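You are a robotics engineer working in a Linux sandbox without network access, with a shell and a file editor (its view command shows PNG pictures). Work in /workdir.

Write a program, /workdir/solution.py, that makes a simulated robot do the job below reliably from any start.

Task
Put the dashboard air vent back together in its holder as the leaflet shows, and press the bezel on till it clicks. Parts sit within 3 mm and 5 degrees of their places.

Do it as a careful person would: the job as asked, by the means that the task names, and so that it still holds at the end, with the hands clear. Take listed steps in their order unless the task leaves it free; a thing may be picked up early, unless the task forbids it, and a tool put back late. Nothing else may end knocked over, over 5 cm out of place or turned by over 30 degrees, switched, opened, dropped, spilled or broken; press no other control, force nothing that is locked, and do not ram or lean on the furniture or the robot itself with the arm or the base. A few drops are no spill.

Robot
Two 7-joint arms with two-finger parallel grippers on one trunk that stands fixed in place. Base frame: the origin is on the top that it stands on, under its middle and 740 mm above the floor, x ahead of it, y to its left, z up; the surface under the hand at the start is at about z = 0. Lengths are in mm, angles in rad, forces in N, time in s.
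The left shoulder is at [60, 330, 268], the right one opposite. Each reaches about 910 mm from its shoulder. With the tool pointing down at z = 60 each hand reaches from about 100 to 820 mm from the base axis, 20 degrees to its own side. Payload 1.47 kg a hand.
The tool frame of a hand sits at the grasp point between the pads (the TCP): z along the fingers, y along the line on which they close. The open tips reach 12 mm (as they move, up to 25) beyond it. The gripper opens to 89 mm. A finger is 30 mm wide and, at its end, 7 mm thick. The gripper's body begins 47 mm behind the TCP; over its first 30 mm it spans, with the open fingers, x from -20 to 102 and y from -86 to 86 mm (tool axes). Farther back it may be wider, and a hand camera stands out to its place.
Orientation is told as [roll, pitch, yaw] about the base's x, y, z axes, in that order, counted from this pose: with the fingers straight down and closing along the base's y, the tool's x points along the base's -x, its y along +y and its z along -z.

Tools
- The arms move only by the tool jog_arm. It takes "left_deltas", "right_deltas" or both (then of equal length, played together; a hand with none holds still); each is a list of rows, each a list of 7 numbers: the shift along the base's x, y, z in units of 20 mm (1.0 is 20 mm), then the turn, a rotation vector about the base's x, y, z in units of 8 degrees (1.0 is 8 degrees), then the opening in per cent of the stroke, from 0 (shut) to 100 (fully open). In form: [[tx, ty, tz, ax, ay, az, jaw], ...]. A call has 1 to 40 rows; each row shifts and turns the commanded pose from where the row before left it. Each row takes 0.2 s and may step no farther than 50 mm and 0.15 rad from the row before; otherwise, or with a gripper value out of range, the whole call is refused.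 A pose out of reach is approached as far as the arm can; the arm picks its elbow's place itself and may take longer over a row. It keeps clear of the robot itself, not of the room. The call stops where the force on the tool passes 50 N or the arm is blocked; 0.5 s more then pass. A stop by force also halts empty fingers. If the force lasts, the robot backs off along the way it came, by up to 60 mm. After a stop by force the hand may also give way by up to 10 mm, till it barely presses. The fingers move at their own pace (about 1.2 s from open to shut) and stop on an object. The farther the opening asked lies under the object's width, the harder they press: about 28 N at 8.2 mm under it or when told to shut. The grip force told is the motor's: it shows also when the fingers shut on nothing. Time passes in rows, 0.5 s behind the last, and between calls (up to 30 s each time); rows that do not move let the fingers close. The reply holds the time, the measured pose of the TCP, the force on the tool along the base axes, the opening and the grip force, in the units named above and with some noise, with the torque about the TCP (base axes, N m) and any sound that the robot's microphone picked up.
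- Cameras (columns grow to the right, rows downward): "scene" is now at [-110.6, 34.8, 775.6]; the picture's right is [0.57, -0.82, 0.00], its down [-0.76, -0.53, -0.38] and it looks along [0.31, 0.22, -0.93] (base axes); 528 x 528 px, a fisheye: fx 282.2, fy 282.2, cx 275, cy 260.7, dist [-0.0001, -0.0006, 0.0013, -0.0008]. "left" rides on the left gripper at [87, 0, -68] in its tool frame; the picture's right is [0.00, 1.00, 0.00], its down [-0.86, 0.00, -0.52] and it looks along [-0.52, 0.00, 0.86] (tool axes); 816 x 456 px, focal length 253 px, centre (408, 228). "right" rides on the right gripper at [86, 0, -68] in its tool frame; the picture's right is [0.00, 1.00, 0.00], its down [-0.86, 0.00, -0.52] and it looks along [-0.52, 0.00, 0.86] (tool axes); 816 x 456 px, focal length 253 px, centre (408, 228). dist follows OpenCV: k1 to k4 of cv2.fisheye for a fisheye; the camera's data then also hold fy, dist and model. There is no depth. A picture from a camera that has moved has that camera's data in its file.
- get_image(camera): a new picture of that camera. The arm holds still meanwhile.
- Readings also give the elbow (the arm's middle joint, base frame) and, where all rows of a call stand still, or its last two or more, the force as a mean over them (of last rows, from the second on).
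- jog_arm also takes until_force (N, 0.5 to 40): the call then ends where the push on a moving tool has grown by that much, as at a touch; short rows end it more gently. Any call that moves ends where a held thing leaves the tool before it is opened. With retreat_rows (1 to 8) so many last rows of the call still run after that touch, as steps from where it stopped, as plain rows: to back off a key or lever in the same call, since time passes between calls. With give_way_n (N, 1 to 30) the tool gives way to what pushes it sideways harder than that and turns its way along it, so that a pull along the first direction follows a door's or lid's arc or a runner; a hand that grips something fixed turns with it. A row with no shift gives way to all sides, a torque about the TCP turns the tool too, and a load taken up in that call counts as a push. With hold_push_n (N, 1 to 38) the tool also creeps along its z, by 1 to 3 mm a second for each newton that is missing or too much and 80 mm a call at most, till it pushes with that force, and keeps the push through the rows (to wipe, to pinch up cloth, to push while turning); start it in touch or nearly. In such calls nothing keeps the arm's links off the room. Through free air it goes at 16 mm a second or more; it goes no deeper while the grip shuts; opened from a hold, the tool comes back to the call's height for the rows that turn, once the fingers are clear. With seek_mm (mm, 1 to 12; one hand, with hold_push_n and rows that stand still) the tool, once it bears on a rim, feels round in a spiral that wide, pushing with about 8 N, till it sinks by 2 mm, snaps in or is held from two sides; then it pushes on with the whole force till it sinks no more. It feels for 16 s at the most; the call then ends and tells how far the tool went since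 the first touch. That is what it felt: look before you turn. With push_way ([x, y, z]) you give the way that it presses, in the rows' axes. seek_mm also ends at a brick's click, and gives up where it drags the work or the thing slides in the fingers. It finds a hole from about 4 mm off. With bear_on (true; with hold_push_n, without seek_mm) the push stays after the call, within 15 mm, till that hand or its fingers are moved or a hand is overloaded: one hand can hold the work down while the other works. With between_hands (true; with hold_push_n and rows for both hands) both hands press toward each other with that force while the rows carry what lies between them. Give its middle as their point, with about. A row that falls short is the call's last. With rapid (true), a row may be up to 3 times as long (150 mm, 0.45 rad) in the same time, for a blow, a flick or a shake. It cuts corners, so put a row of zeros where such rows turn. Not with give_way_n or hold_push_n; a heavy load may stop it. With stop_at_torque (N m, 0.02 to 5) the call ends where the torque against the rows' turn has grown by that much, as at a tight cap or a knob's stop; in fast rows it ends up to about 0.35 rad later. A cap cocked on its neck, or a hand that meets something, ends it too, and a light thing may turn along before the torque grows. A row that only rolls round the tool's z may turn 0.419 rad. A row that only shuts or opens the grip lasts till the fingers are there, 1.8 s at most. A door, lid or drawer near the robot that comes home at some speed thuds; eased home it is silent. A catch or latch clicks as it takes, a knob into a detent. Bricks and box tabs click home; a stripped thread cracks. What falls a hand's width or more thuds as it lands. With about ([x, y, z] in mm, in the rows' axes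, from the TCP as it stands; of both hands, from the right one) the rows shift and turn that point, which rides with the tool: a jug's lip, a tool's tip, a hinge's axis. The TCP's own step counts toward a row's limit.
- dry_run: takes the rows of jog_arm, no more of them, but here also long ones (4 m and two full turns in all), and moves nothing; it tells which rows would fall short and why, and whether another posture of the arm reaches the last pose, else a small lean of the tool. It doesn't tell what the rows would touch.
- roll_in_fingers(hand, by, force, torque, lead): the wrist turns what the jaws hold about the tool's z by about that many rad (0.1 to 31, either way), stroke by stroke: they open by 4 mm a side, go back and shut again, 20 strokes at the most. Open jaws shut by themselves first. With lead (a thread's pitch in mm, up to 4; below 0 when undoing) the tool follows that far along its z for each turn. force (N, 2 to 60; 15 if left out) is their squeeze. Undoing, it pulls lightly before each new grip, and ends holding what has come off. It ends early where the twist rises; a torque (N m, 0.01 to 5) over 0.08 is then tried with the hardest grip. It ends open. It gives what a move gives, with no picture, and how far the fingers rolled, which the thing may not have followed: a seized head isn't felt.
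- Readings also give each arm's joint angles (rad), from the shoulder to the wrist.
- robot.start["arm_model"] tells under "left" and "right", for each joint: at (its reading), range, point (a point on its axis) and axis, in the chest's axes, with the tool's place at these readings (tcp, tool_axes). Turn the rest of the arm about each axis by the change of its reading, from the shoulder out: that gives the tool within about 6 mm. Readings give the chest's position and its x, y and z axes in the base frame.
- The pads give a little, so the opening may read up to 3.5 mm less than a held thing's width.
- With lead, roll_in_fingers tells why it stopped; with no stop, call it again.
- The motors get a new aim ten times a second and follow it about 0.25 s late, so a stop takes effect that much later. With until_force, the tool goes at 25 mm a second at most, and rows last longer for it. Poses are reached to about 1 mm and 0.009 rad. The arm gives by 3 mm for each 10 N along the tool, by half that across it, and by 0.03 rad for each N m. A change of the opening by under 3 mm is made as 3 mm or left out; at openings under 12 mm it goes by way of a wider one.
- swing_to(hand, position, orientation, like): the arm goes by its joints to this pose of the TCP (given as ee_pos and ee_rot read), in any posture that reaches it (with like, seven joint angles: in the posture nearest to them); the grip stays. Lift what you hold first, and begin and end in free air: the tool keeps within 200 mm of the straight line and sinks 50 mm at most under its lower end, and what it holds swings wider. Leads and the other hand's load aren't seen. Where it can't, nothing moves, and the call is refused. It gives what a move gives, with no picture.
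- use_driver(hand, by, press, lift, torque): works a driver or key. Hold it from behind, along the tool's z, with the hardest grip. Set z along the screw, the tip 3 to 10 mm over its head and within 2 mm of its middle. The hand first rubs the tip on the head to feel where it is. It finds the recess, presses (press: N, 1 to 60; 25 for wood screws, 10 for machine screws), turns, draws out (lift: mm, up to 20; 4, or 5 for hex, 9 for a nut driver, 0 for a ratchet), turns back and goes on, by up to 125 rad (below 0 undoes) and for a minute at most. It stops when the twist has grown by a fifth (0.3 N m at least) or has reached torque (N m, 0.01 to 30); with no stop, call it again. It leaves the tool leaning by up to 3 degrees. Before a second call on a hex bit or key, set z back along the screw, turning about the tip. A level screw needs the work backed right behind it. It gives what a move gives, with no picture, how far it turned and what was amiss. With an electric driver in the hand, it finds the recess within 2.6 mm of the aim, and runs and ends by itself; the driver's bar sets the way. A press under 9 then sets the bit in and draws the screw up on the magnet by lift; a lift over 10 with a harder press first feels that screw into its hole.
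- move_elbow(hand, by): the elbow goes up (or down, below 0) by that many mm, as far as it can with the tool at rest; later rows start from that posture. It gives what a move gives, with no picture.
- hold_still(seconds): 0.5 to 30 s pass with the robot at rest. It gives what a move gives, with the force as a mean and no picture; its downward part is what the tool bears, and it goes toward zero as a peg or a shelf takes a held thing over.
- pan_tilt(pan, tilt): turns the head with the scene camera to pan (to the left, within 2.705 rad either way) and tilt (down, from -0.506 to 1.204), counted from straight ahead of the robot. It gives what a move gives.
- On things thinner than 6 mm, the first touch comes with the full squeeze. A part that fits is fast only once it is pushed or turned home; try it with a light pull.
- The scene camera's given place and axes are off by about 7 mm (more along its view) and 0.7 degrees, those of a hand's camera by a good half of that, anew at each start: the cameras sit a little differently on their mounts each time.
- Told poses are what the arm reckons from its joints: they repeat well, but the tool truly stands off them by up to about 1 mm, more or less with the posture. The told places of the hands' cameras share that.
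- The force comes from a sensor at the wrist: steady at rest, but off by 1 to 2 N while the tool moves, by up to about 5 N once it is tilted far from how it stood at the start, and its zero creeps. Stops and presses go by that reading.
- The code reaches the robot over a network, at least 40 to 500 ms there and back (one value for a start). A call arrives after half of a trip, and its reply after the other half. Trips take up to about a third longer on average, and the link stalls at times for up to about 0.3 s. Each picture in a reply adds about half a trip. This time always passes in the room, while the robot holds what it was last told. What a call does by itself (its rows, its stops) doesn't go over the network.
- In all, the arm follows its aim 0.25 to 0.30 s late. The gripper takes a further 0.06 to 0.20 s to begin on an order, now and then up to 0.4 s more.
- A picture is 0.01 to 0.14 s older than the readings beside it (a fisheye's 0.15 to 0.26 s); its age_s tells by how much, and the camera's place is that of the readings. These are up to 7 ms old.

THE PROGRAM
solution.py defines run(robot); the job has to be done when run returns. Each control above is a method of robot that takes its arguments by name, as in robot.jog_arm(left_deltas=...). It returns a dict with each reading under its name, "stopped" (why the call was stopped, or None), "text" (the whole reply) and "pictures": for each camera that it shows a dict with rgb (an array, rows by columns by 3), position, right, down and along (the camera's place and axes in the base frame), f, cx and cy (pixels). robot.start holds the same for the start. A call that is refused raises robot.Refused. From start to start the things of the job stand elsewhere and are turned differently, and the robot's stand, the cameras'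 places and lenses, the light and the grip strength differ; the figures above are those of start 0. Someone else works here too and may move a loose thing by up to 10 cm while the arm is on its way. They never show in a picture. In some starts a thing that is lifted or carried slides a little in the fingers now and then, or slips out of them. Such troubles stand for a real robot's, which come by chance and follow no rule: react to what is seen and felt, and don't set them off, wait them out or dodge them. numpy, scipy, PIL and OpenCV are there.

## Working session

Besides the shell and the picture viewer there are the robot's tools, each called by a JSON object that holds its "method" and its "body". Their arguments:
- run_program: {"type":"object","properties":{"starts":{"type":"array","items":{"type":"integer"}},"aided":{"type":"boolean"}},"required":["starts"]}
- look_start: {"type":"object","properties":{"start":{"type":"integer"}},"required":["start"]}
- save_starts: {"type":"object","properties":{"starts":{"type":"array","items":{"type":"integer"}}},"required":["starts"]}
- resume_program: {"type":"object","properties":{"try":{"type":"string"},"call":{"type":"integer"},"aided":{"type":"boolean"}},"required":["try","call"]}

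Start 0 reads:
time_s: 0.0
left_ee_pos: [68.6, 730.6, 351.7]
left_ee_rot: [0.002, 0.0, 0.0]
left_wrist_force: [0.1, -0.1, 0.2]
left_torque: [0.02, 0.01, 0.0]
left_width: 88.7
left_finger_force: 0.1
left_joint angles: [-1.51, -0.262, -0.035, 1.96, -0.009, 1.443, 1.6]
left_elbow: [57.1, 305.1, 565.1]
right_ee_pos: [462.8, 15.4, 288.1]
right_ee_rot: [0.0, 0.0, 0.0]
right_wrist_force: [0.0, -0.1, 0.0]
right_torque: [0.01, 0.01, 0.0]
right_width: 88.7
right_finger_force: 0.0
right_joint angles: [0.51, 0.182, 0.222, 1.649, -0.042, 1.314, -2.403]
right_elbow: [144.9, -269.0, 547.1]
chest position: [0.1, 0.0, 268.1]
chest axes: [[1.0, -0.0004, 0.0], [0.0004, 1.0, 0.0], [0.0, 0.0, 1.0]]
head pan, tilt: [0.613, 1.182]
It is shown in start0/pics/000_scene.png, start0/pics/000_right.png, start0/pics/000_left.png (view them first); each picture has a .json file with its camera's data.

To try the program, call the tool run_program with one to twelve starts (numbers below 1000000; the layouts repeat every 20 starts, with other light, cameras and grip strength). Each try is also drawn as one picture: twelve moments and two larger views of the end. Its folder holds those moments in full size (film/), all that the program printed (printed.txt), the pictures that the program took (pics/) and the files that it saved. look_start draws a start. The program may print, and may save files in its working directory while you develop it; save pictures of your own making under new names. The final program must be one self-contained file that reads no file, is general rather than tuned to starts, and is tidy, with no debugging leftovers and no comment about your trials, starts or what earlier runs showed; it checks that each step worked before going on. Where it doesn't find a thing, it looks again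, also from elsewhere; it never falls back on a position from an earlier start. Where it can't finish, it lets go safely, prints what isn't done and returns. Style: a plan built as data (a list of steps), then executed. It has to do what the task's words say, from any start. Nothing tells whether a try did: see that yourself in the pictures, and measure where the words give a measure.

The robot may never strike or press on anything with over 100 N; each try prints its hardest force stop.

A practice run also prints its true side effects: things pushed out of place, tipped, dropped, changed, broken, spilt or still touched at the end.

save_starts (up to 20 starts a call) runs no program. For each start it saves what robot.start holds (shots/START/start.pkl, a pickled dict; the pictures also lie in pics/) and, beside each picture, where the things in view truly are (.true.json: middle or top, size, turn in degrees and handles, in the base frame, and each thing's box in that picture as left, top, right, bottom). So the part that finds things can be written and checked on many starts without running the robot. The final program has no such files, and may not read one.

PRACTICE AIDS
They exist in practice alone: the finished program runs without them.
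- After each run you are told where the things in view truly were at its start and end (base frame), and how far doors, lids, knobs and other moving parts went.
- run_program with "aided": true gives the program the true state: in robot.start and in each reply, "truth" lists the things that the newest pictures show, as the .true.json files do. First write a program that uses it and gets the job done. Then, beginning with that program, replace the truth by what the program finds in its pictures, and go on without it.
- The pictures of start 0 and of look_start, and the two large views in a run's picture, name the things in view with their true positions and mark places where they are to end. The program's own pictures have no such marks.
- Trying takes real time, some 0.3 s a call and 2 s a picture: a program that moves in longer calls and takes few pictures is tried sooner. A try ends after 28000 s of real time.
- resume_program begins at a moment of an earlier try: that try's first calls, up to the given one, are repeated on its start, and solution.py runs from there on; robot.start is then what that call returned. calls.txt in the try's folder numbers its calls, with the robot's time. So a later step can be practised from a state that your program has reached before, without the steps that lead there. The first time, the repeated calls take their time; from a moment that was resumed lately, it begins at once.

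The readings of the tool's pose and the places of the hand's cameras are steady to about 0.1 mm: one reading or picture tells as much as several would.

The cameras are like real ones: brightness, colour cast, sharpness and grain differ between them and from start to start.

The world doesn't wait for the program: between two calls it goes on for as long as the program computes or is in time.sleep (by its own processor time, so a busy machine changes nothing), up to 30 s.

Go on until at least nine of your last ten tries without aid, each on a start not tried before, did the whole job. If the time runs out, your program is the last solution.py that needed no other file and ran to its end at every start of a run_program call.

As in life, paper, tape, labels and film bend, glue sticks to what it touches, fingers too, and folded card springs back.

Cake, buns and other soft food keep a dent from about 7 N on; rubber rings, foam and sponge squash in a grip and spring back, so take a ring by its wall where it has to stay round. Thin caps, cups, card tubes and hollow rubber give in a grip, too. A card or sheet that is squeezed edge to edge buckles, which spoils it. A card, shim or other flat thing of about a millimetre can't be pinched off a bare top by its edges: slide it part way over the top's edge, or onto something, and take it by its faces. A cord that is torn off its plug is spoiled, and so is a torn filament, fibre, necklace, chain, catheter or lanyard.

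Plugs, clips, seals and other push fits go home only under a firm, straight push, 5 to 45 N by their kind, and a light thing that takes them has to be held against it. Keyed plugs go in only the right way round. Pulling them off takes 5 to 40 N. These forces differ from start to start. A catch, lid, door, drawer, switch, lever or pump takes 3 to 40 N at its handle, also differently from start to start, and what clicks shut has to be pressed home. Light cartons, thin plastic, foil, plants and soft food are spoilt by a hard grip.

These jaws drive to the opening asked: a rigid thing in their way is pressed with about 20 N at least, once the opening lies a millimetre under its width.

```bash
cd /workdir; ls -laR . | head -50; cat start0/pics/*.json
```

```text
.:
total 16
drwxr-xr-x  4 agent agent 4096 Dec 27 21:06 .
drwxr-xr-x 22 root  root  4096 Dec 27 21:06 ..
drwxr-xr-x  2 agent agent 4096 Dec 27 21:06 pics
drwxr-xr-x  3 agent agent 4096 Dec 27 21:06 start0

./pics:
total 8
drwxr-xr-x 2 agent agent 4096 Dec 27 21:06 .
drwxr-xr-x 4 agent agent 4096 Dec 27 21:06 ..

./start0:
total 12
drwxr-xr-x 3 agent agent 4096 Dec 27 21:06 .
drwxr-xr-x 4 agent agent 4096 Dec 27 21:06 ..
drwxr-xr-x 2 agent agent 4096 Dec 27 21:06 pics

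./start0/pics:
total 1608
drwxr-xr-x 2 agent agent   4096 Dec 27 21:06 .
drwxr-xr-x 3 agent agent   4096 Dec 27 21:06 ..
-rw-r--r-- 1 agent agent    192 Jan  1  1970 000_left.json
-rw-r--r-- 1 agent agent 660665 Jan  1  1970 000_left.png
-rw-r--r-- 1 agent agent    189 Jan  1  1970 000_right.json
-rw-r--r-- 1 agent agent 467114 Jan  1  1970 000_right.png
-rw-r--r-- 1 agent agent    271 Jan  1  1970 000_scene.json
-rw-r--r-- 1 agent agent 489901 Jan  1  1970 000_scene.png
{"position": [-17.8, 730.9, 419.5], "right": [0.0004, 1.0, 0.0023], "down": [0.8555, -0.0016, 0.5178], "along": [0.5178, 0.0017, -0.8555], "f": 252.6, "cx": 408.0, "cy": 228.0, "age_s": 0.025}{"position": [376.4, 15.3, 356.0], "right": [0.0013, 1.0, 0.0009], "down": [0.8554, -0.0016, 0.518], "along": [0.518, 0.0001, -0.8554], "f": 252.6, "cx": 408.0, "cy": 228.0, "age_s": 0.038}{"position": [-110.6, 34.8, 775.6], "right": [0.5744, -0.8186, 0.0], "down": [-0.7576, -0.5316, -0.3787], "along": [0.31, 0.2175, -0.9255], "f": 282.2, "cx": 275.0, "cy": 260.7, "fy": 282.2, "dist": [-0.0001, -0.0006, 0.0013, -0.0008], "model": "fisheye", "age_s": 0.194}
```

View /workdir/start0/pics/000_scene.png

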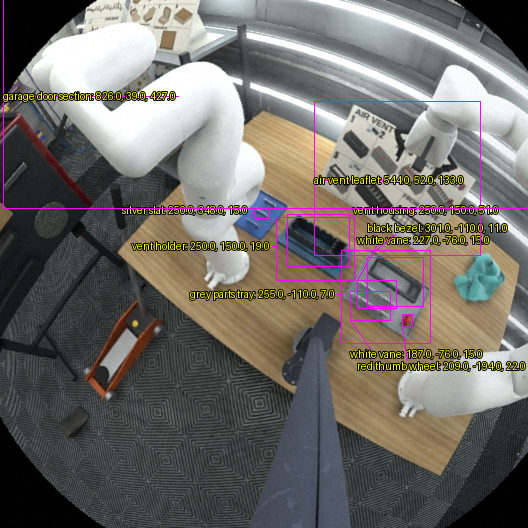

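View /workdir/start0/pics/000_right.png

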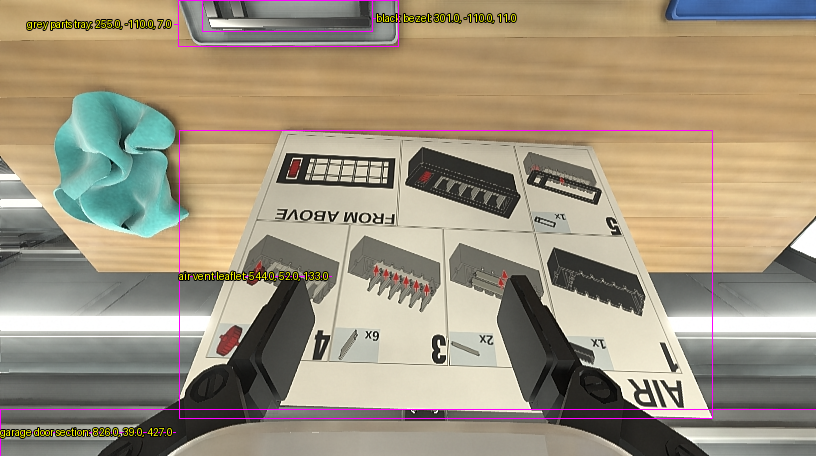

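View /workdir/start0/pics/000_left.png

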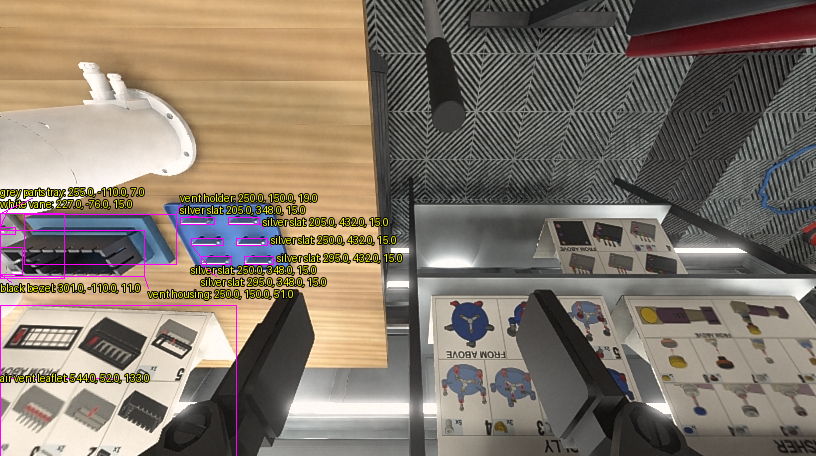

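{"method": "save_starts", "body": {"starts": [0,1,2,3,4,5,6,7,8,9,10,11,12,13,14,15,16,17,18,19]}}

```text
shots/0: start.pkl, pics/000_scene.true.json, pics/000_right.true.json, pics/000_left.true.json
shots/1: start.pkl, pics/000_scene.true.json, pics/000_right.true.json, pics/000_left.true.json
shots/2: start.pkl, pics/000_scene.true.json, pics/000_right.true.json, pics/000_left.true.json
shots/3: start.pkl, pics/000_scene.true.json, pics/000_right.true.json, pics/000_left.true.json
shots/4: start.pkl, pics/000_scene.true.json, pics/000_right.true.json, pics/000_left.true.json
shots/5: start.pkl, pics/000_scene.true.json, pics/000_right.true.json, pics/000_left.true.json
shots/6: start.pkl, pics/000_scene.true.json, pics/000_right.true.json, pics/000_left.true.json
shots/7: start.pkl, pics/000_scene.true.json, pics/000_right.true.json, pics/000_left.true.json
shots/8: start.pkl, pics/000_scene.true.json, pics/000_right.true.json, pics/000_left.true.json
shots/9: start.pkl, pics/000_scene.true.json, pics/000_right.true.json, pics/000_left.true.json
shots/10: start.pkl, pics/000_scene.true.json, pics/000_right.true.json, pics/000_left.true.json
shots/11: start.pkl, pics/000_scene.true.json, pics/000_right.true.json, pics/000_left.true.json
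shots/12: start.pkl, pics/000_scene.true.json, pics/000_right.true.json, pics/000_left.true.json
shots/13: start.pkl, pics/000_scene.true.json, pics/000_right.true.json, pics/000_left.true.json
shots/14: start.pkl, pics/000_scene.true.json, pics/000_right.true.json, pics/000_left.true.json
shots/15: start.pkl, pics/000_scene.true.json, pics/000_right.true.json, pics/000_left.true.json
shots/16: start.pkl, pics/000_scene.true.json, pics/000_right.true.json, pics/000_left.true.json
shots/17: start.pkl, pics/000_scene.true.json, pics/000_right.true.json, pics/000_left.true.json
shots/18: start.pkl, pics/000_scene.true.json, pics/000_right.true.json, pics/000_left.true.json
shots/19: start.pkl, pics/000_scene.true.json, pics/000_right.true.json, pics/000_left.true.json
```

```bash
cd /workdir; ls shots/0 shots/0/pics; cat shots/0/pics/000_scene.true.json; echo; cat shots/0/pics/000_left.true.json; echo; python3 -c "
import pickle
d=pickle.load(open('shots/0/start.pkl','rb'))
for k,v in d.items():
    if k=='pictures':
        for c,p in v.items(): print(c,{a:(b if a!='rgb' else b.shape) for a,b in p.items()})
    else: print(k,v)
"; nproc; free -g; python3 -c "import cv2,scipy,numpy;print(cv2.__version__,scipy.__version__,numpy.__version__)"; pip list 2>/dev/null
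```

```text
shots/0:
pics
start.pkl

shots/0/pics:
000_left.json
000_left.png
000_left.true.json
000_right.json
000_right.png
000_right.true.json
000_scene.json
000_scene.png
000_scene.true.json
{"time_s": 0.0, "things": [{"name": "silver slat", "centre": [205.0, 432.0, 15.0], "size": [52.0, 4.0, 22.0], "yaw": -90.0, "tilt": 0, "foot_top_z": [4.0, 26.0]}, {"name": "silver slat", "centre": [250.0, 432.0, 15.0], "size": [52.0, 4.0, 22.0], "yaw": -90.0, "tilt": 0, "foot_top_z": [4.0, 26.0]}, {"name": "silver slat", "centre": [295.0, 432.0, 15.0], "size": [52.0, 4.0, 22.0], "yaw": -90.0, "tilt": 0, "foot_top_z": [4.0, 26.0]}, {"name": "silver slat", "centre": [205.0, 348.0, 15.0], "size": [52.0, 4.0, 22.0], "yaw": -90.0, "tilt": 0, "foot_top_z": [4.0, 26.0]}, {"name": "silver slat", "centre": [250.0, 348.0, 15.0], "size": [52.0, 4.0, 22.0], "yaw": -90.0, "tilt": 0, "foot_top_z": [4.0, 26.0], "box": [254, 208, 269, 218]}, {"name": "silver slat", "centre": [295.0, 348.0, 15.0], "size": [52.0, 4.0, 22.0], "yaw": -90.0, "tilt": 0, "foot_top_z": [4.0, 26.0]}, {"name": "white vane", "centre": [187.0, -76.0, 15.0], "size": [132.0, 4.0, 22.0], "yaw": -90.0, "tilt": 0, "foot_top_z": [4.0, 26.0], "box": [350, 291, 390, 320]}, {"name": "white vane", "centre": [227.0, -76.0, 15.0], "size": [132.0, 4.0, 22.0], "yaw": -90.0, "tilt": 0, "foot_top_z": [4.0, 26.0], "box": [357, 280, 396, 308]}, {"name": "red thumb wheel", "centre": [209.0, -194.0, 22.0], "size": [30.0, 35.0, 36.0], "yaw": -90.0, "tilt": 5, "foot_top_z": [2.0, 42.0], "box": [402, 314, 412, 327]}, {"name": "black bezel", "centre": [301.0, -110.0, 11.0], "size": [172.0, 60.0, 14.0], "yaw": -90.0, "tilt": 0, "foot_top_z": [4.0, 18.0], "box": [367, 257, 423, 306]}, {"name": "air vent leaflet", "centre": [544.0, 52.0, 133.0], "size":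 [420.0, 193.0, 265.0], "yaw": -93.0, "tilt": 0, "foot_top_z": [0.0, 265.0], "box": [314, 101, 480, 255]}, {"name": "vent housing", "centre": [250.0, 150.0, 51.0], "size": [166.0, 54.0, 62.0], "yaw": -90.0, "tilt": 0, "foot_top_z": [20.0, 82.0], "box": [287, 214, 349, 266]}, {"name": "vent holder", "centre": [250.0, 150.0, 19.0], "size": [210.0, 104.0, 38.0], "yaw": -90.0, "tilt": 0, "foot_top_z": [0.0, 38.0], "box": [276, 217, 354, 280]}, {"name": "grey parts tray", "centre": [255.0, -110.0, 7.0], "size": [230.0, 180.0, 13.0], "yaw": -90.0, "tilt": 0, "foot_top_z": [0.0, 13.0], "box": [341, 250, 430, 343]}, {"name": "garage door section", "centre": [826.0, 39.0, 427.0], "moves": "turns", "axis": [0.0, -1.0, 0.0], "pivot": [820.0, 50.0, 205.0], "now": -0.0, "shut_open": [0.0, 95.0], "box": [3, -12, 592, 208]}]}
{"time_s": 0.0, "things": [{"name": "silver slat", "centre": [205.0, 432.0, 15.0], "size": [52.0, 4.0, 22.0], "yaw": -90.0, "tilt": 0, "foot_top_z": [4.0, 26.0], "box": [228, 217, 259, 224]}, {"name": "silver slat", "centre": [250.0, 432.0, 15.0], "size": [52.0, 4.0, 22.0], "yaw": -90.0, "tilt": 0, "foot_top_z": [4.0, 26.0], "box": [236, 238, 267, 245]}, {"name": "silver slat", "centre": [295.0, 432.0, 15.0], "size": [52.0, 4.0, 22.0], "yaw": -90.0, "tilt": 0, "foot_top_z": [4.0, 26.0], "box": [244, 256, 273, 264]}, {"name": "silver slat", "centre": [205.0, 348.0, 15.0], "size": [52.0, 4.0, 22.0], "yaw": -90.0, "tilt": 0, "foot_top_z": [4.0, 26.0], "box": [180, 217, 214, 224]}, {"name": "silver slat", "centre": [250.0, 348.0, 15.0], "size": [52.0, 4.0, 22.0], "yaw": -90.0, "tilt": 0, "foot_top_z": [4.0, 26.0], "box": [191, 238, 223, 245]}, {"name": "silver slat", "centre": [295.0, 348.0, 15.0], "size": [52.0, 4.0, 22.0], "yaw": -90.0, "tilt": 0, "foot_top_z": [4.0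, 26.0], "box": [201, 256, 231, 264]}, {"name": "white vane", "centre": [187.0, -76.0, 15.0], "size": [132.0, 4.0, 22.0], "yaw": -90.0, "tilt": 0, "foot_top_z": [4.0, 26.0]}, {"name": "white vane", "centre": [227.0, -76.0, 15.0], "size": [132.0, 4.0, 22.0], "yaw": -90.0, "tilt": 0, "foot_top_z": [4.0, 26.0], "box": [0, 227, 15, 234]}, {"name": "red thumb wheel", "centre": [209.0, -194.0, 22.0], "size": [30.0, 35.0, 36.0], "yaw": -90.0, "tilt": 5, "foot_top_z": [2.0, 42.0]}, {"name": "black bezel", "centre": [301.0, -110.0, 11.0], "size": [172.0, 60.0, 14.0], "yaw": -90.0, "tilt": 0, "foot_top_z": [4.0, 18.0], "box": [0, 247, 22, 274]}, {"name": "air vent leaflet", "centre": [544.0, 52.0, 133.0], "size": [420.0, 193.0, 265.0], "yaw": -93.0, "tilt": 0, "foot_top_z": [0.0, 265.0], "box": [0, 305, 236, 456]}, {"name": "vent housing", "centre": [250.0, 150.0, 51.0], "size": [166.0, 54.0, 62.0], "yaw": -90.0, "tilt": 0, "foot_top_z": [20.0, 82.0], "box": [0, 230, 144, 276]}, {"name": "vent holder", "centre": [250.0, 150.0, 19.0], "size": [210.0, 104.0, 38.0], "yaw": -90.0, "tilt": 0, "foot_top_z": [0.0, 38.0], "box": [24, 214, 176, 264]}, {"name": "grey parts tray", "centre": [255.0, -110.0, 7.0], "size": [230.0, 180.0, 13.0], "yaw": -90.0, "tilt": 0, "foot_top_z": [0.0, 13.0], "box": [0, 213, 64, 278]}, {"name": "garage door section", "centre": [826.0, 39.0, 427.0], "moves": "turns", "axis": [0.0, -1.0, 0.0], "pivot": [820.0, 50.0, 205.0], "now": -0.0, "shut_open": [0.0, 95.0]}]}
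stopped None
text time_s: 0.0
left_ee_pos: [68.6, 730.6, 351.7]
left_ee_rot: [0.002, 0.0, 0.0]
left_wrist_force: [0.1, -0.1, 0.2]
left_torque: [0.02, 0.01, 0.0]
left_width: 88.7
left_finger_force: 0.1
left_joint angles: [-1.51, -0.262, -0.035, 1.96, -0.009, 1.443, 1.6]
left_elbow: [57.1, 305.1, 565.1]
right_ee_pos: [462.8, 15.4, 288.1]
right_ee_rot: [0.0, 0.0, 0.0]
right_wrist_force: [0.0, -0.1, 0.0]
right_torque: [0.01, 0.01, 0.0]
right_width: 88.7
right_finger_force: 0.0
right_joint angles: [0.51, 0.182, 0.222, 1.649, -0.042, 1.314, -2.403]
right_elbow: [144.9, -269.0, 547.1]
chest position: [0.1, 0.0, 268.1]
chest axes: [[1.0, -0.0004, 0.0], [0.0004, 1.0, 0.0], [0.0, 0.0, 1.0]]
head pan, tilt: [0.613, 1.182]
time_s 0.0
left_ee_pos [68.6, 730.6, 351.7]
left_ee_rot [0.002, 0.0, 0.0]
left_wrist_force [0.1, -0.1, 0.2]
left_torque [0.02, 0.01, 0.0]
left_width 88.7
left_finger_force 0.1
left_joint angles [-1.51, -0.262, -0.035, 1.96, -0.009, 1.443, 1.6]
left_elbow [57.1, 305.1, 565.1]
right_ee_pos [462.8, 15.4, 288.1]
right_ee_rot [0.0, 0.0, 0.0]
right_wrist_force [0.0, -0.1, 0.0]
right_torque [0.01, 0.01, 0.0]
right_width 88.7
right_finger_force 0.0
right_joint angles [0.51, 0.182, 0.222, 1.649, -0.042, 1.314, -2.403]
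right_elbow [144.9, -269.0, 547.1]
chest position [0.1, 0.0, 268.1]
chest axes [[1.0, -0.0004, 0.0], [0.0004, 1.0, 0.0], [0.0, 0.0, 1.0]]
head pan, tilt [0.613, 1.182]
scene {'position': array([-110.6,   34.8,  775.6]), 'right': array([ 0.5744, -0.8186,  0.    ]), 'down': array([-0.7576, -0.5316, -0.3787]), 'along': array([ 0.31  ,  0.2175, -0.9255]), 'f': 282.2, 'cx': 275.0, 'cy': 260.7, 'fy': 282.2, 'dist': array([-0.0001, -0.0006,  0.0013, -0.0008]), 'model': 'fisheye', 'age_s': 0.194, 'rgb': (528, 528, 3)}
right {'position': array([376.4,  15.3, 356. ]), 'right': array([1.3e-03, 1.0e+00, 9.0e-04]), 'down': array([ 0.8554, -0.0016,  0.518 ]), 'along': array([ 5.180e-01,  1.000e-04, -8.554e-01]), 'f': 252.6, 'cx': 408.0, 'cy': 228.0, 'age_s': 0.038, 'rgb': (456, 816, 3)}
left {'position': array([-17.8, 730.9, 419.5]), 'right': array([4.0e-04, 1.0e+00, 2.3e-03]), 'down': array([ 0.8555, -0.0016,  0.5178]), 'along': array([ 0.5178,  0.0017, -0.8555]), 'f': 252.6, 'cx': 408.0, 'cy': 228.0, 'age_s': 0.025, 'rgb': (456, 816, 3)}
arm_model {'left': {'at': [-1.50936, -0.26232, -0.03473, 1.95913, -0.00908, 1.44304, 1.60047], 'range': [[-3.05433, 3.05433], [-2.02458, 2.05949], [-3.05433, 3.05433], [-0.05236, 3.15905], [-3.05433, 3.05433], [-1.65806, 3.10669], [-3.05433, 3.05433]], 'point': [[60.0, 330.0, 0.0], [60.0, 330.0, 0.0], [55.3, 254.2, 283.0], [56.6, 304.8, 296.6], [66.0, 654.2, 330.4], [66.0, 654.2, 330.4], [68.3, 730.4, 233.5]], 'axis': [[0.0, 0.0, -1.0], [-0.9981, 0.0614, 0.0], [0.0159, 0.2589, -0.9658], [-0.9996, 0.0278, -0.009], [-0.0287, -0.9916, 0.1259], [-0.9996, 0.029, -0.0001], [-0.0001, -0.0016, 1.0]], 'slides': [False, False, False, False, False, False, False], 'tcp': [68.3, 730.6, 83.7], 'tool_axes': [[-1.0, -0.0007, -0.0001], [-0.0007, 1.0, 0.0016], [0.0001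, 0.0016, -1.0]]}, 'right': {'at': [0.51033, 0.18221, 0.22113, 1.64986, -0.04119, 1.31388, -2.40279], 'range': [[-3.05433, 3.05433], [-2.02458, 2.05949], [-3.05433, 3.05433], [-0.05236, 3.15905], [-3.05433, 3.05433], [-1.65806, 3.10669], [-3.05433, 3.05433]], 'point': [[60.0, -330.0, 0.0], [60.0, -330.0, 0.0], [106.3, -304.1, 288.2], [144.7, -269.4, 278.9], [406.4, -35.6, 266.8], [406.4, -35.6, 266.8], [462.6, 15.6, 169.9]], 'axis': [[0.0, 0.0, 1.0], [-0.4884, 0.8726, 0.0], [0.1581, 0.0885, 0.9834], [-0.6648, 0.746, 0.0398], [0.7154, 0.651, -0.2539], [-0.6731, 0.7396, -0.0001], [0.0002, 0.0, -1.0]], 'slides': [False, False, False, False, False, False, False], 'tcp': [462.6, 15.6, 20.1], 'tool_axes': [[-1.0, 0.0004, -0.0002], [0.0004, 1.0, 0.0], [0.0002, 0.0, -1.0]]}}
2
               total        used        free      shared  buff/cache   available
Mem:               3           0           3           0           0           3
Swap:              0           0           0
4.12.0 1.16.1 2.3.5
```

```bash
cd /workdir; cat > summ.py <<'E'
import json,pickle,numpy as np
for s in range(20):
    d=pickle.load(open(f'shots/{s}/start.pkl','rb'))
    t=json.load(open(f'shots/{s}/pics/000_scene.true.json'))['things']
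    print('==',s,'L',d['left_ee_pos'],d['left_ee_rot'],'R',d['right_ee_pos'],d['right_ee_rot'],d['head pan, tilt'],d['chest position'], d['pictures']['scene']['position'], d['pictures']['left']['f'], d['pictures']['right']['f'])
    for x in t:
        if 'garage' in x['name']: continue
        print('   ',x['name'],x['centre'],x.get('size'),x.get('yaw'),x.get('tilt'))
E
python3 summ.py | head -150
python3 -c "
from PIL import Image
W=Image.new('RGB',(528*4,528*3))
for i in range(12):
    W.paste(Image.open(f'shots/{i}/pics/000_scene.png'),((i%4)*528,(i//4)*528))
W.save('pics/m1.png')
"
```

```text
== 0 L [68.6, 730.6, 351.7] [0.002, 0.0, 0.0] R [462.8, 15.4, 288.1] [0.0, 0.0, 0.0] [0.613, 1.182] [0.1, 0.0, 268.1] [-110.6   34.8  775.6] 252.6 252.6
    silver slat [205.0, 432.0, 15.0] [52.0, 4.0, 22.0] -90.0 0
    silver slat [250.0, 432.0, 15.0] [52.0, 4.0, 22.0] -90.0 0
    silver slat [295.0, 432.0, 15.0] [52.0, 4.0, 22.0] -90.0 0
    silver slat [205.0, 348.0, 15.0] [52.0, 4.0, 22.0] -90.0 0
    silver slat [250.0, 348.0, 15.0] [52.0, 4.0, 22.0] -90.0 0
    silver slat [295.0, 348.0, 15.0] [52.0, 4.0, 22.0] -90.0 0
    white vane [187.0, -76.0, 15.0] [132.0, 4.0, 22.0] -90.0 0
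    white vane [227.0, -76.0, 15.0] [132.0, 4.0, 22.0] -90.0 0
    red thumb wheel [209.0, -194.0, 22.0] [30.0, 35.0, 36.0] -90.0 5
    black bezel [301.0, -110.0, 11.0] [172.0, 60.0, 14.0] -90.0 0
    air vent leaflet [544.0, 52.0, 133.0] [420.0, 193.0, 265.0] -93.0 0
    vent housing [250.0, 150.0, 51.0] [166.0, 54.0, 62.0] -90.0 0
    vent holder [250.0, 150.0, 19.0] [210.0, 104.0, 38.0] -90.0 0
    grey parts tray [255.0, -110.0, 7.0] [230.0, 180.0, 13.0] -90.0 0
== 1 L [68.4, 731.0, 333.8] [0.002, 0.002, -0.006] R [318.7, 29.0, 364.3] [0.0, 0.0, 0.0] [0.195, 1.201] [0.1, 0.1, 267.8] [-102.2   11.5  774.6] 252.6 252.6
    silver slat [205.0, 432.0, 15.0] [52.0, 4.0, 22.0] -90.0 0
    silver slat [250.0, 432.0, 15.0] [52.0, 4.0, 22.0] -90.0 0
    silver slat [295.0, 432.0, 15.0] [52.0, 4.0, 22.0] -90.0 0
    silver slat [205.0, 348.0, 15.0] [52.0, 4.0, 22.0] -90.0 0
    silver slat [250.0, 348.0, 15.0] [52.0, 4.0, 22.0] -90.0 0
    silver slat [295.0, 348.0, 15.0] [52.0, 4.0, 22.0] -90.0 0
    white vane [186.0, -81.0, 15.0] [132.0, 4.0, 22.0] -87.0 0
    white vane [226.0, -79.0, 15.0] [132.0, 4.0, 22.0] -87.0 0
    red thumb wheel [214.0, -197.0, 22.0] [30.0, 35.0, 36.0] -87.0 5
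    black bezel [301.0, -108.0, 11.0] [172.0, 60.0, 14.0] -87.0 0
    vent housing [250.0, 150.0, 51.0] [166.0, 54.0, 62.0] -90.0 0
    air vent leaflet [537.0, 152.0, 133.0] [420.0, 193.0, 265.0] -97.0 0
    vent holder [250.0, 150.0, 19.0] [210.0, 104.0, 38.0] -90.0 0
    grey parts tray [255.0, -111.0, 7.0] [230.0, 180.0, 13.0] -87.0 0
== 2 L [68.8, 730.4, 307.9] [0.0, 0.0, 0.0] R [461.1, 44.3, 342.9] [0.0, 0.0, -0.002] [0.618, 1.201] [-0.1, -0.0, 268.2] [-112.    34.2  774.5] 252.6 252.6
    silver slat [205.0, 432.0, 15.0] [52.0, 4.0, 22.0] -90.0 0
    silver slat [250.0, 432.0, 15.0] [52.0, 4.0, 22.0] -90.0 0
    silver slat [295.0, 432.0, 15.0] [52.0, 4.0, 22.0] -90.0 0
    silver slat [205.0, 348.0, 15.0] [52.0, 4.0, 22.0] -90.0 0
    silver slat [250.0, 348.0, 15.0] [52.0, 4.0, 22.0] -90.0 0
    silver slat [295.0, 348.0, 15.0] [52.0, 4.0, 22.0] -90.0 0
    white vane [187.0, -76.0, 15.0] [132.0, 4.0, 22.0] -90.0 0
    white vane [227.0, -76.0, 15.0] [132.0, 4.0, 22.0] -90.0 0
    red thumb wheel [209.0, -194.0, 22.0] [30.0, 35.0, 36.0] -90.0 5
    black bezel [301.0, -110.0, 11.0] [172.0, 60.0, 14.0] -90.0 0
    air vent leaflet [530.0, 138.0, 133.0] [420.0, 193.0, 265.0] -102.0 0
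    vent housing [250.0, 150.0, 51.0] [166.0, 54.0, 62.0] -90.0 0
    vent holder [250.0, 150.0, 19.0] [210.0, 104.0, 38.0] -90.0 0
    grey parts tray [255.0, -110.0, 7.0] [230.0, 180.0, 13.0] -90.0 0
== 3 L [68.2, 730.1, 334.8] [0.0, 0.002, 0.0] R [385.6, 68.4, 362.6] [0.0, 0.0, 0.0] [-0.019, 0.99] [0.1, -0.2, 268.0] [-85.2  -1.5 788.7] 252.6 252.6
    silver slat [193.0, 437.0, 15.0] [52.0, 4.0, 22.0] -86.0 0
    silver slat [238.0, 440.0, 15.0] [52.0, 4.0, 22.0] -86.0 0
    silver slat [283.0, 443.0, 15.0] [52.0, 4.0, 22.0] -86.0 0
    silver slat [198.0, 353.0, 15.0] [52.0, 4.0, 22.0] -86.0 0
    silver slat [243.0, 356.0, 15.0] [52.0, 4.0, 22.0] -86.0 0
    silver slat [288.0, 359.0, 15.0] [52.0, 4.0, 22.0] -86.0 0
    white vane [187.0, -88.0, 15.0] [132.0, 4.0, 22.0] -89.0 0
    white vane [227.0, -88.0, 15.0] [132.0, 4.0, 22.0] -89.0 0
    red thumb wheel [210.0, -206.0, 22.0] [30.0, 35.0, 36.0] -89.0 5
    black bezel [301.0, -121.0, 11.0] [172.0, 60.0, 14.0] -89.0 0
    air vent leaflet [551.0, 147.0, 133.0] [420.0, 193.0, 265.0] -85.0 0
    vent housing [250.0, 150.0, 51.0] [166.0, 54.0, 62.0] -90.0 0
    vent holder [250.0, 150.0, 19.0] [210.0, 104.0, 38.0] -90.0 0
    grey parts tray [255.0, -122.0, 7.0] [230.0, 180.0, 13.0] -89.0 0
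== 4 L [68.5, 730.3, 300.6] [0.0, 0.0, 0.0] R [387.4, 56.1, 307.2] [0.0, 0.0, 0.0] [-0.093, 1.134] [0.1, -0.0, 267.9] [-96.2  -5.9 778.6] 252.6 252.6
    silver slat [207.0, 435.0, 15.0] [52.0, 4.0, 22.0] -94.0 0
    silver slat [252.0, 432.0, 15.0] [52.0, 4.0, 22.0] -94.0 0
    silver slat [297.0, 428.0, 15.0] [52.0, 4.0, 22.0] -94.0 0
    silver slat [200.0, 351.0, 15.0] [52.0, 4.0, 22.0] -94.0 0
    silver slat [245.0, 348.0, 15.0] [52.0, 4.0, 22.0] -94.0 0
    silver slat [290.0, 344.0, 15.0] [52.0, 4.0, 22.0] -94.0 0
    white vane [187.0, -76.0, 15.0] [132.0, 4.0, 22.0] -90.0 0
    white vane [227.0, -76.0, 15.0] [132.0, 4.0, 22.0] -90.0 0
    red thumb wheel [209.0, -194.0, 22.0] [30.0, 35.0, 36.0] -90.0 5
    black bezel [301.0, -110.0, 11.0] [172.0, 60.0, 14.0] -90.0 0
    air vent leaflet [546.0, 122.0, 133.0] [420.0, 193.0, 265.0] -86.0 0
    vent housing [250.0, 150.0, 51.0] [166.0, 54.0, 62.0] -90.0 0
    vent holder [250.0, 150.0, 19.0] [210.0, 104.0, 38.0] -90.0 0
    grey parts tray [255.0, -110.0, 7.0] [230.0, 180.0, 13.0] -90.0 0
== 5 L [68.7, 730.7, 306.2] [0.004, 0.0, -0.002] R [463.5, 8.2, 324.2] [0.002, -0.002, -0.002] [0.122, 0.813] [-0.1, -0.0, 267.9] [-75.   10.5 802.8] 252.6 252.6
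    silver slat [205.0, 432.0, 15.0] [52.0, 4.0, 22.0] -90.0 0
    silver slat [250.0, 432.0, 15.0] [52.0, 4.0, 22.0] -90.0 0
    silver slat [295.0, 432.0, 15.0] [52.0, 4.0, 22.0] -90.0 0
    silver slat [205.0, 348.0, 15.0] [52.0, 4.0, 22.0] -90.0 0
    silver slat [250.0, 348.0, 15.0] [52.0, 4.0, 22.0] -90.0 0
    silver slat [295.0, 348.0, 15.0] [52.0, 4.0, 22.0] -90.0 0
    white vane [187.0, -78.0, 15.0] [132.0, 4.0, 22.0] -89.0 0
    white vane [227.0, -78.0, 15.0] [132.0, 4.0, 22.0] -89.0 0
    red thumb wheel [210.0, -196.0, 22.0] [30.0, 35.0, 36.0] -89.0 5
    black bezel [302.0, -111.0, 11.0] [172.0, 60.0, 14.0] -89.0 0
    air vent leaflet [545.0, 240.0, 133.0] [420.0, 193.0, 265.0] -88.0 0
    vent housing [250.0, 150.0, 51.0] [166.0, 54.0, 62.0] -90.0 0
    grey parts tray [256.0, -111.0, 7.0] [230.0, 180.0, 13.0] -89.0 0
    vent holder [250.0, 150.0, 19.0] [210.0, 104.0, 38.0] -90.0 0
== 6 L [68.8, 730.6, 338.9] [-0.001, -0.001, 0.002] R [462.6, 8.2, 293.0] [0.0, 0.0, 0.0] [0.178, 0.927] [0.2, -0.2, 268.0] [-82.3  14.  793.5] 252.6 252.6
    silver slat [190.0, 422.0, 15.0] [52.0, 4.0, 22.0] -78.0 0
    silver slat [234.0, 431.0, 15.0] [52.0, 4.0, 22.0] -78.0 0
    silver slat [279.0, 441.0, 15.0] [52.0, 4.0, 22.0] -78.0 0
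    silver slat [208.0, 340.0, 15.0] [52.0, 4.0, 22.0] -78.0 0
    silver slat [252.0, 349.0, 15.0] [52.0, 4.0, 22.0] -78.0 0
    silver slat [296.0, 358.0, 15.0] [52.0, 4.0, 22.0] -78.0 0
    white vane [187.0, -76.0, 15.0] [132.0, 4.0, 22.0] -90.0 0
    white vane [227.0, -76.0, 15.0] [132.0, 4.0, 22.0] -90.0 0
    red thumb wheel [209.0, -194.0, 22.0] [30.0, 35.0, 36.0] -90.0 5
    black bezel [301.0, -110.0, 11.0] [172.0, 60.0, 14.0] -90.0 0
    air vent leaflet [544.0, 159.0, 133.0] [420.0, 193.0, 265.0] -98.0 0
    vent housing [250.0, 150.0, 51.0] [166.0, 54.0, 62.0] -90.0 0
    grey parts tray [255.0, -110.0, 7.0] [230.0, 180.0, 13.0] -90.0 0
    vent holder [250.0, 150.0, 19.0] [210.0, 104.0, 38.0] -90.0 0
== 7 L [68.6, 730.1, 286.8] [0.0, -0.004, 0.002] R [462.7, 4.3, 289.1] [0.0, 0.0, 0.0] [0.442, 1.201] [0.0, -0.1, 268.0] [-106.8   25.2  774.5] 252.6 252.6
    silver slat [204.0, 435.0, 15.0] [52.0, 4.0, 22.0] -89.0 0
    silver slat [249.0, 436.0, 15.0] [52.0, 4.0, 22.0] -89.0 0
    silver slat [294.0, 437.0, 15.0] [52.0, 4.0, 22.0] -89.0 0
    silver slat [206.0, 351.0, 15.0] [52.0, 4.0, 22.0] -89.0 0
    silver slat [251.0, 352.0, 15.0] [52.0, 4.0, 22.0] -89.0 0
    silver slat [296.0, 353.0, 15.0] [52.0, 4.0, 22.0] -89.0 0
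    white vane [187.0, -76.0, 15.0] [132.0, 4.0, 22.0] -90.0 0
    white vane [227.0, -76.0, 15.0] [132.0, 4.0, 22.0] -90.0 0
    red thumb wheel [209.0, -194.0, 22.0] [30.0, 35.0, 36.0] -90.0 5
    black bezel [301.0, -110.0, 11.0] [172.0, 60.0, 14.0] -90.0 0
    air vent leaflet [543.0, 185.0, 133.0] [420.0, 193.0, 265.0] -93.0 0
    vent housing [250.0, 150.0, 51.0] [166.0, 54.0, 62.0] -90.0 0
    grey parts tray [255.0, -110.0, 7.0] [230.0, 180.0, 13.0] -90.0 0
    vent holder [250.0, 150.0, 19.0] [210.0, 104.0, 38.0] -90.0 0
== 8 L [68.5, 730.8, 285.6] [0.0, 0.0, 0.0] R [463.1, 10.2, 295.2] [0.0, -0.002, 0.0] [-0.295, 1.201] [-0.1, -0.1, 268.0] [-103.7  -17.1  774.5] 252.6 252.6
    silver slat [198.0, 426.0, 15.0] [52.0, 4.0, 22.0] -84.0 0
    silver slat [243.0, 430.0, 15.0] [52.0, 4.0, 22.0] -84.0 0
    silver slat [288.0, 435.0, 15.0] [52.0, 4.0, 22.0] -84.0 0
    silver slat [206.0, 342.0, 15.0] [52.0, 4.0, 22.0] -84.0 0
    silver slat [251.0, 347.0, 15.0] [52.0, 4.0, 22.0] -84.0 0
    silver slat [296.0, 351.0, 15.0] [52.0, 4.0, 22.0] -84.0 0
    white vane [187.0, -76.0, 15.0] [132.0, 4.0, 22.0] -90.0 0
    white vane [227.0, -76.0, 15.0] [132.0, 4.0, 22.0] -90.0 0
    red thumb wheel [209.0, -194.0, 22.0] [30.0, 35.0, 36.0] -90.0 5
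    black bezel [293.0, -120.0, 11.0] [172.0, 60.0, 14.0] -103.0 0
    air vent leaflet [531.0, 150.0, 133.0] [420.0, 193.0, 265.0] -97.0 0
    vent housing [250.0, 150.0, 51.0] [166.0, 54.0, 62.0] -90.0 0
    grey parts tray [255.0, -110.0, 7.0] [230.0, 180.0, 13.0] -90.0 0
    vent holder [250.0, 150.0, 19.0] [210.0, 104.0, 38.0] -90.0 0
== 9 L [68.3, 729.9, 303.4] [0.0, 0.0, 0.0] R [385.8, 67.4, 345.4] [0.0, 0.0, 0.0] [0.702, 1.201] [-0.0, 0.1, 267.7] [-115.1   38.1  774.6] 252.6 252.6
    silver slat [194.0, 429.0, 15.0] [52.0, 4.0, 22.0] -84.0 0
    silver slat [238.0, 434.0, 15.0] [52.0, 4.0, 22.0] -84.0 0
    silver slat [283.0, 438.0, 15.0] [52.0, 4.0, 22.0] -84.0 0
    silver slat [202.0, 346.0, 15.0] [52.0, 4.0, 22.0] -84.0 0
    silver slat [247.0, 350.0, 15.0] [52.0, 4.0, 22.0] -84.0 0
    silver slat [291.0, 355.0, 15.0] [52.0, 4.0, 22.0] -84.0 0
    white vane [187.0, -76.0, 15.0] [132.0, 4.0, 22.0] -90.0 0
    white vane [227.0, -76.0, 15.0] [132.0, 4.0, 22.0] -90.0 0
    red thumb wheel [209.0, -194.0, 22.0] [30.0, 35.0, 36.0] -90.0 5
    black bezel [293.0, -126.0, 11.0] [172.0, 60.0, 14.0] -81.0 0
    air vent leaflet [554.0, 76.0, 133.0] [420.0, 193.0, 265.0] -88.0 0
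    vent housing [250.0, 150.0, 51.0] [166.0, 54.0, 62.0] -90.0 0
    vent holder [250.0, 150.0, 19.0] [210.0, 104.0, 38.0] -90.0 0
    grey parts tray [255.0, -110.0, 7.0] [230.0, 180.0, 13.0] -90.0 0
```

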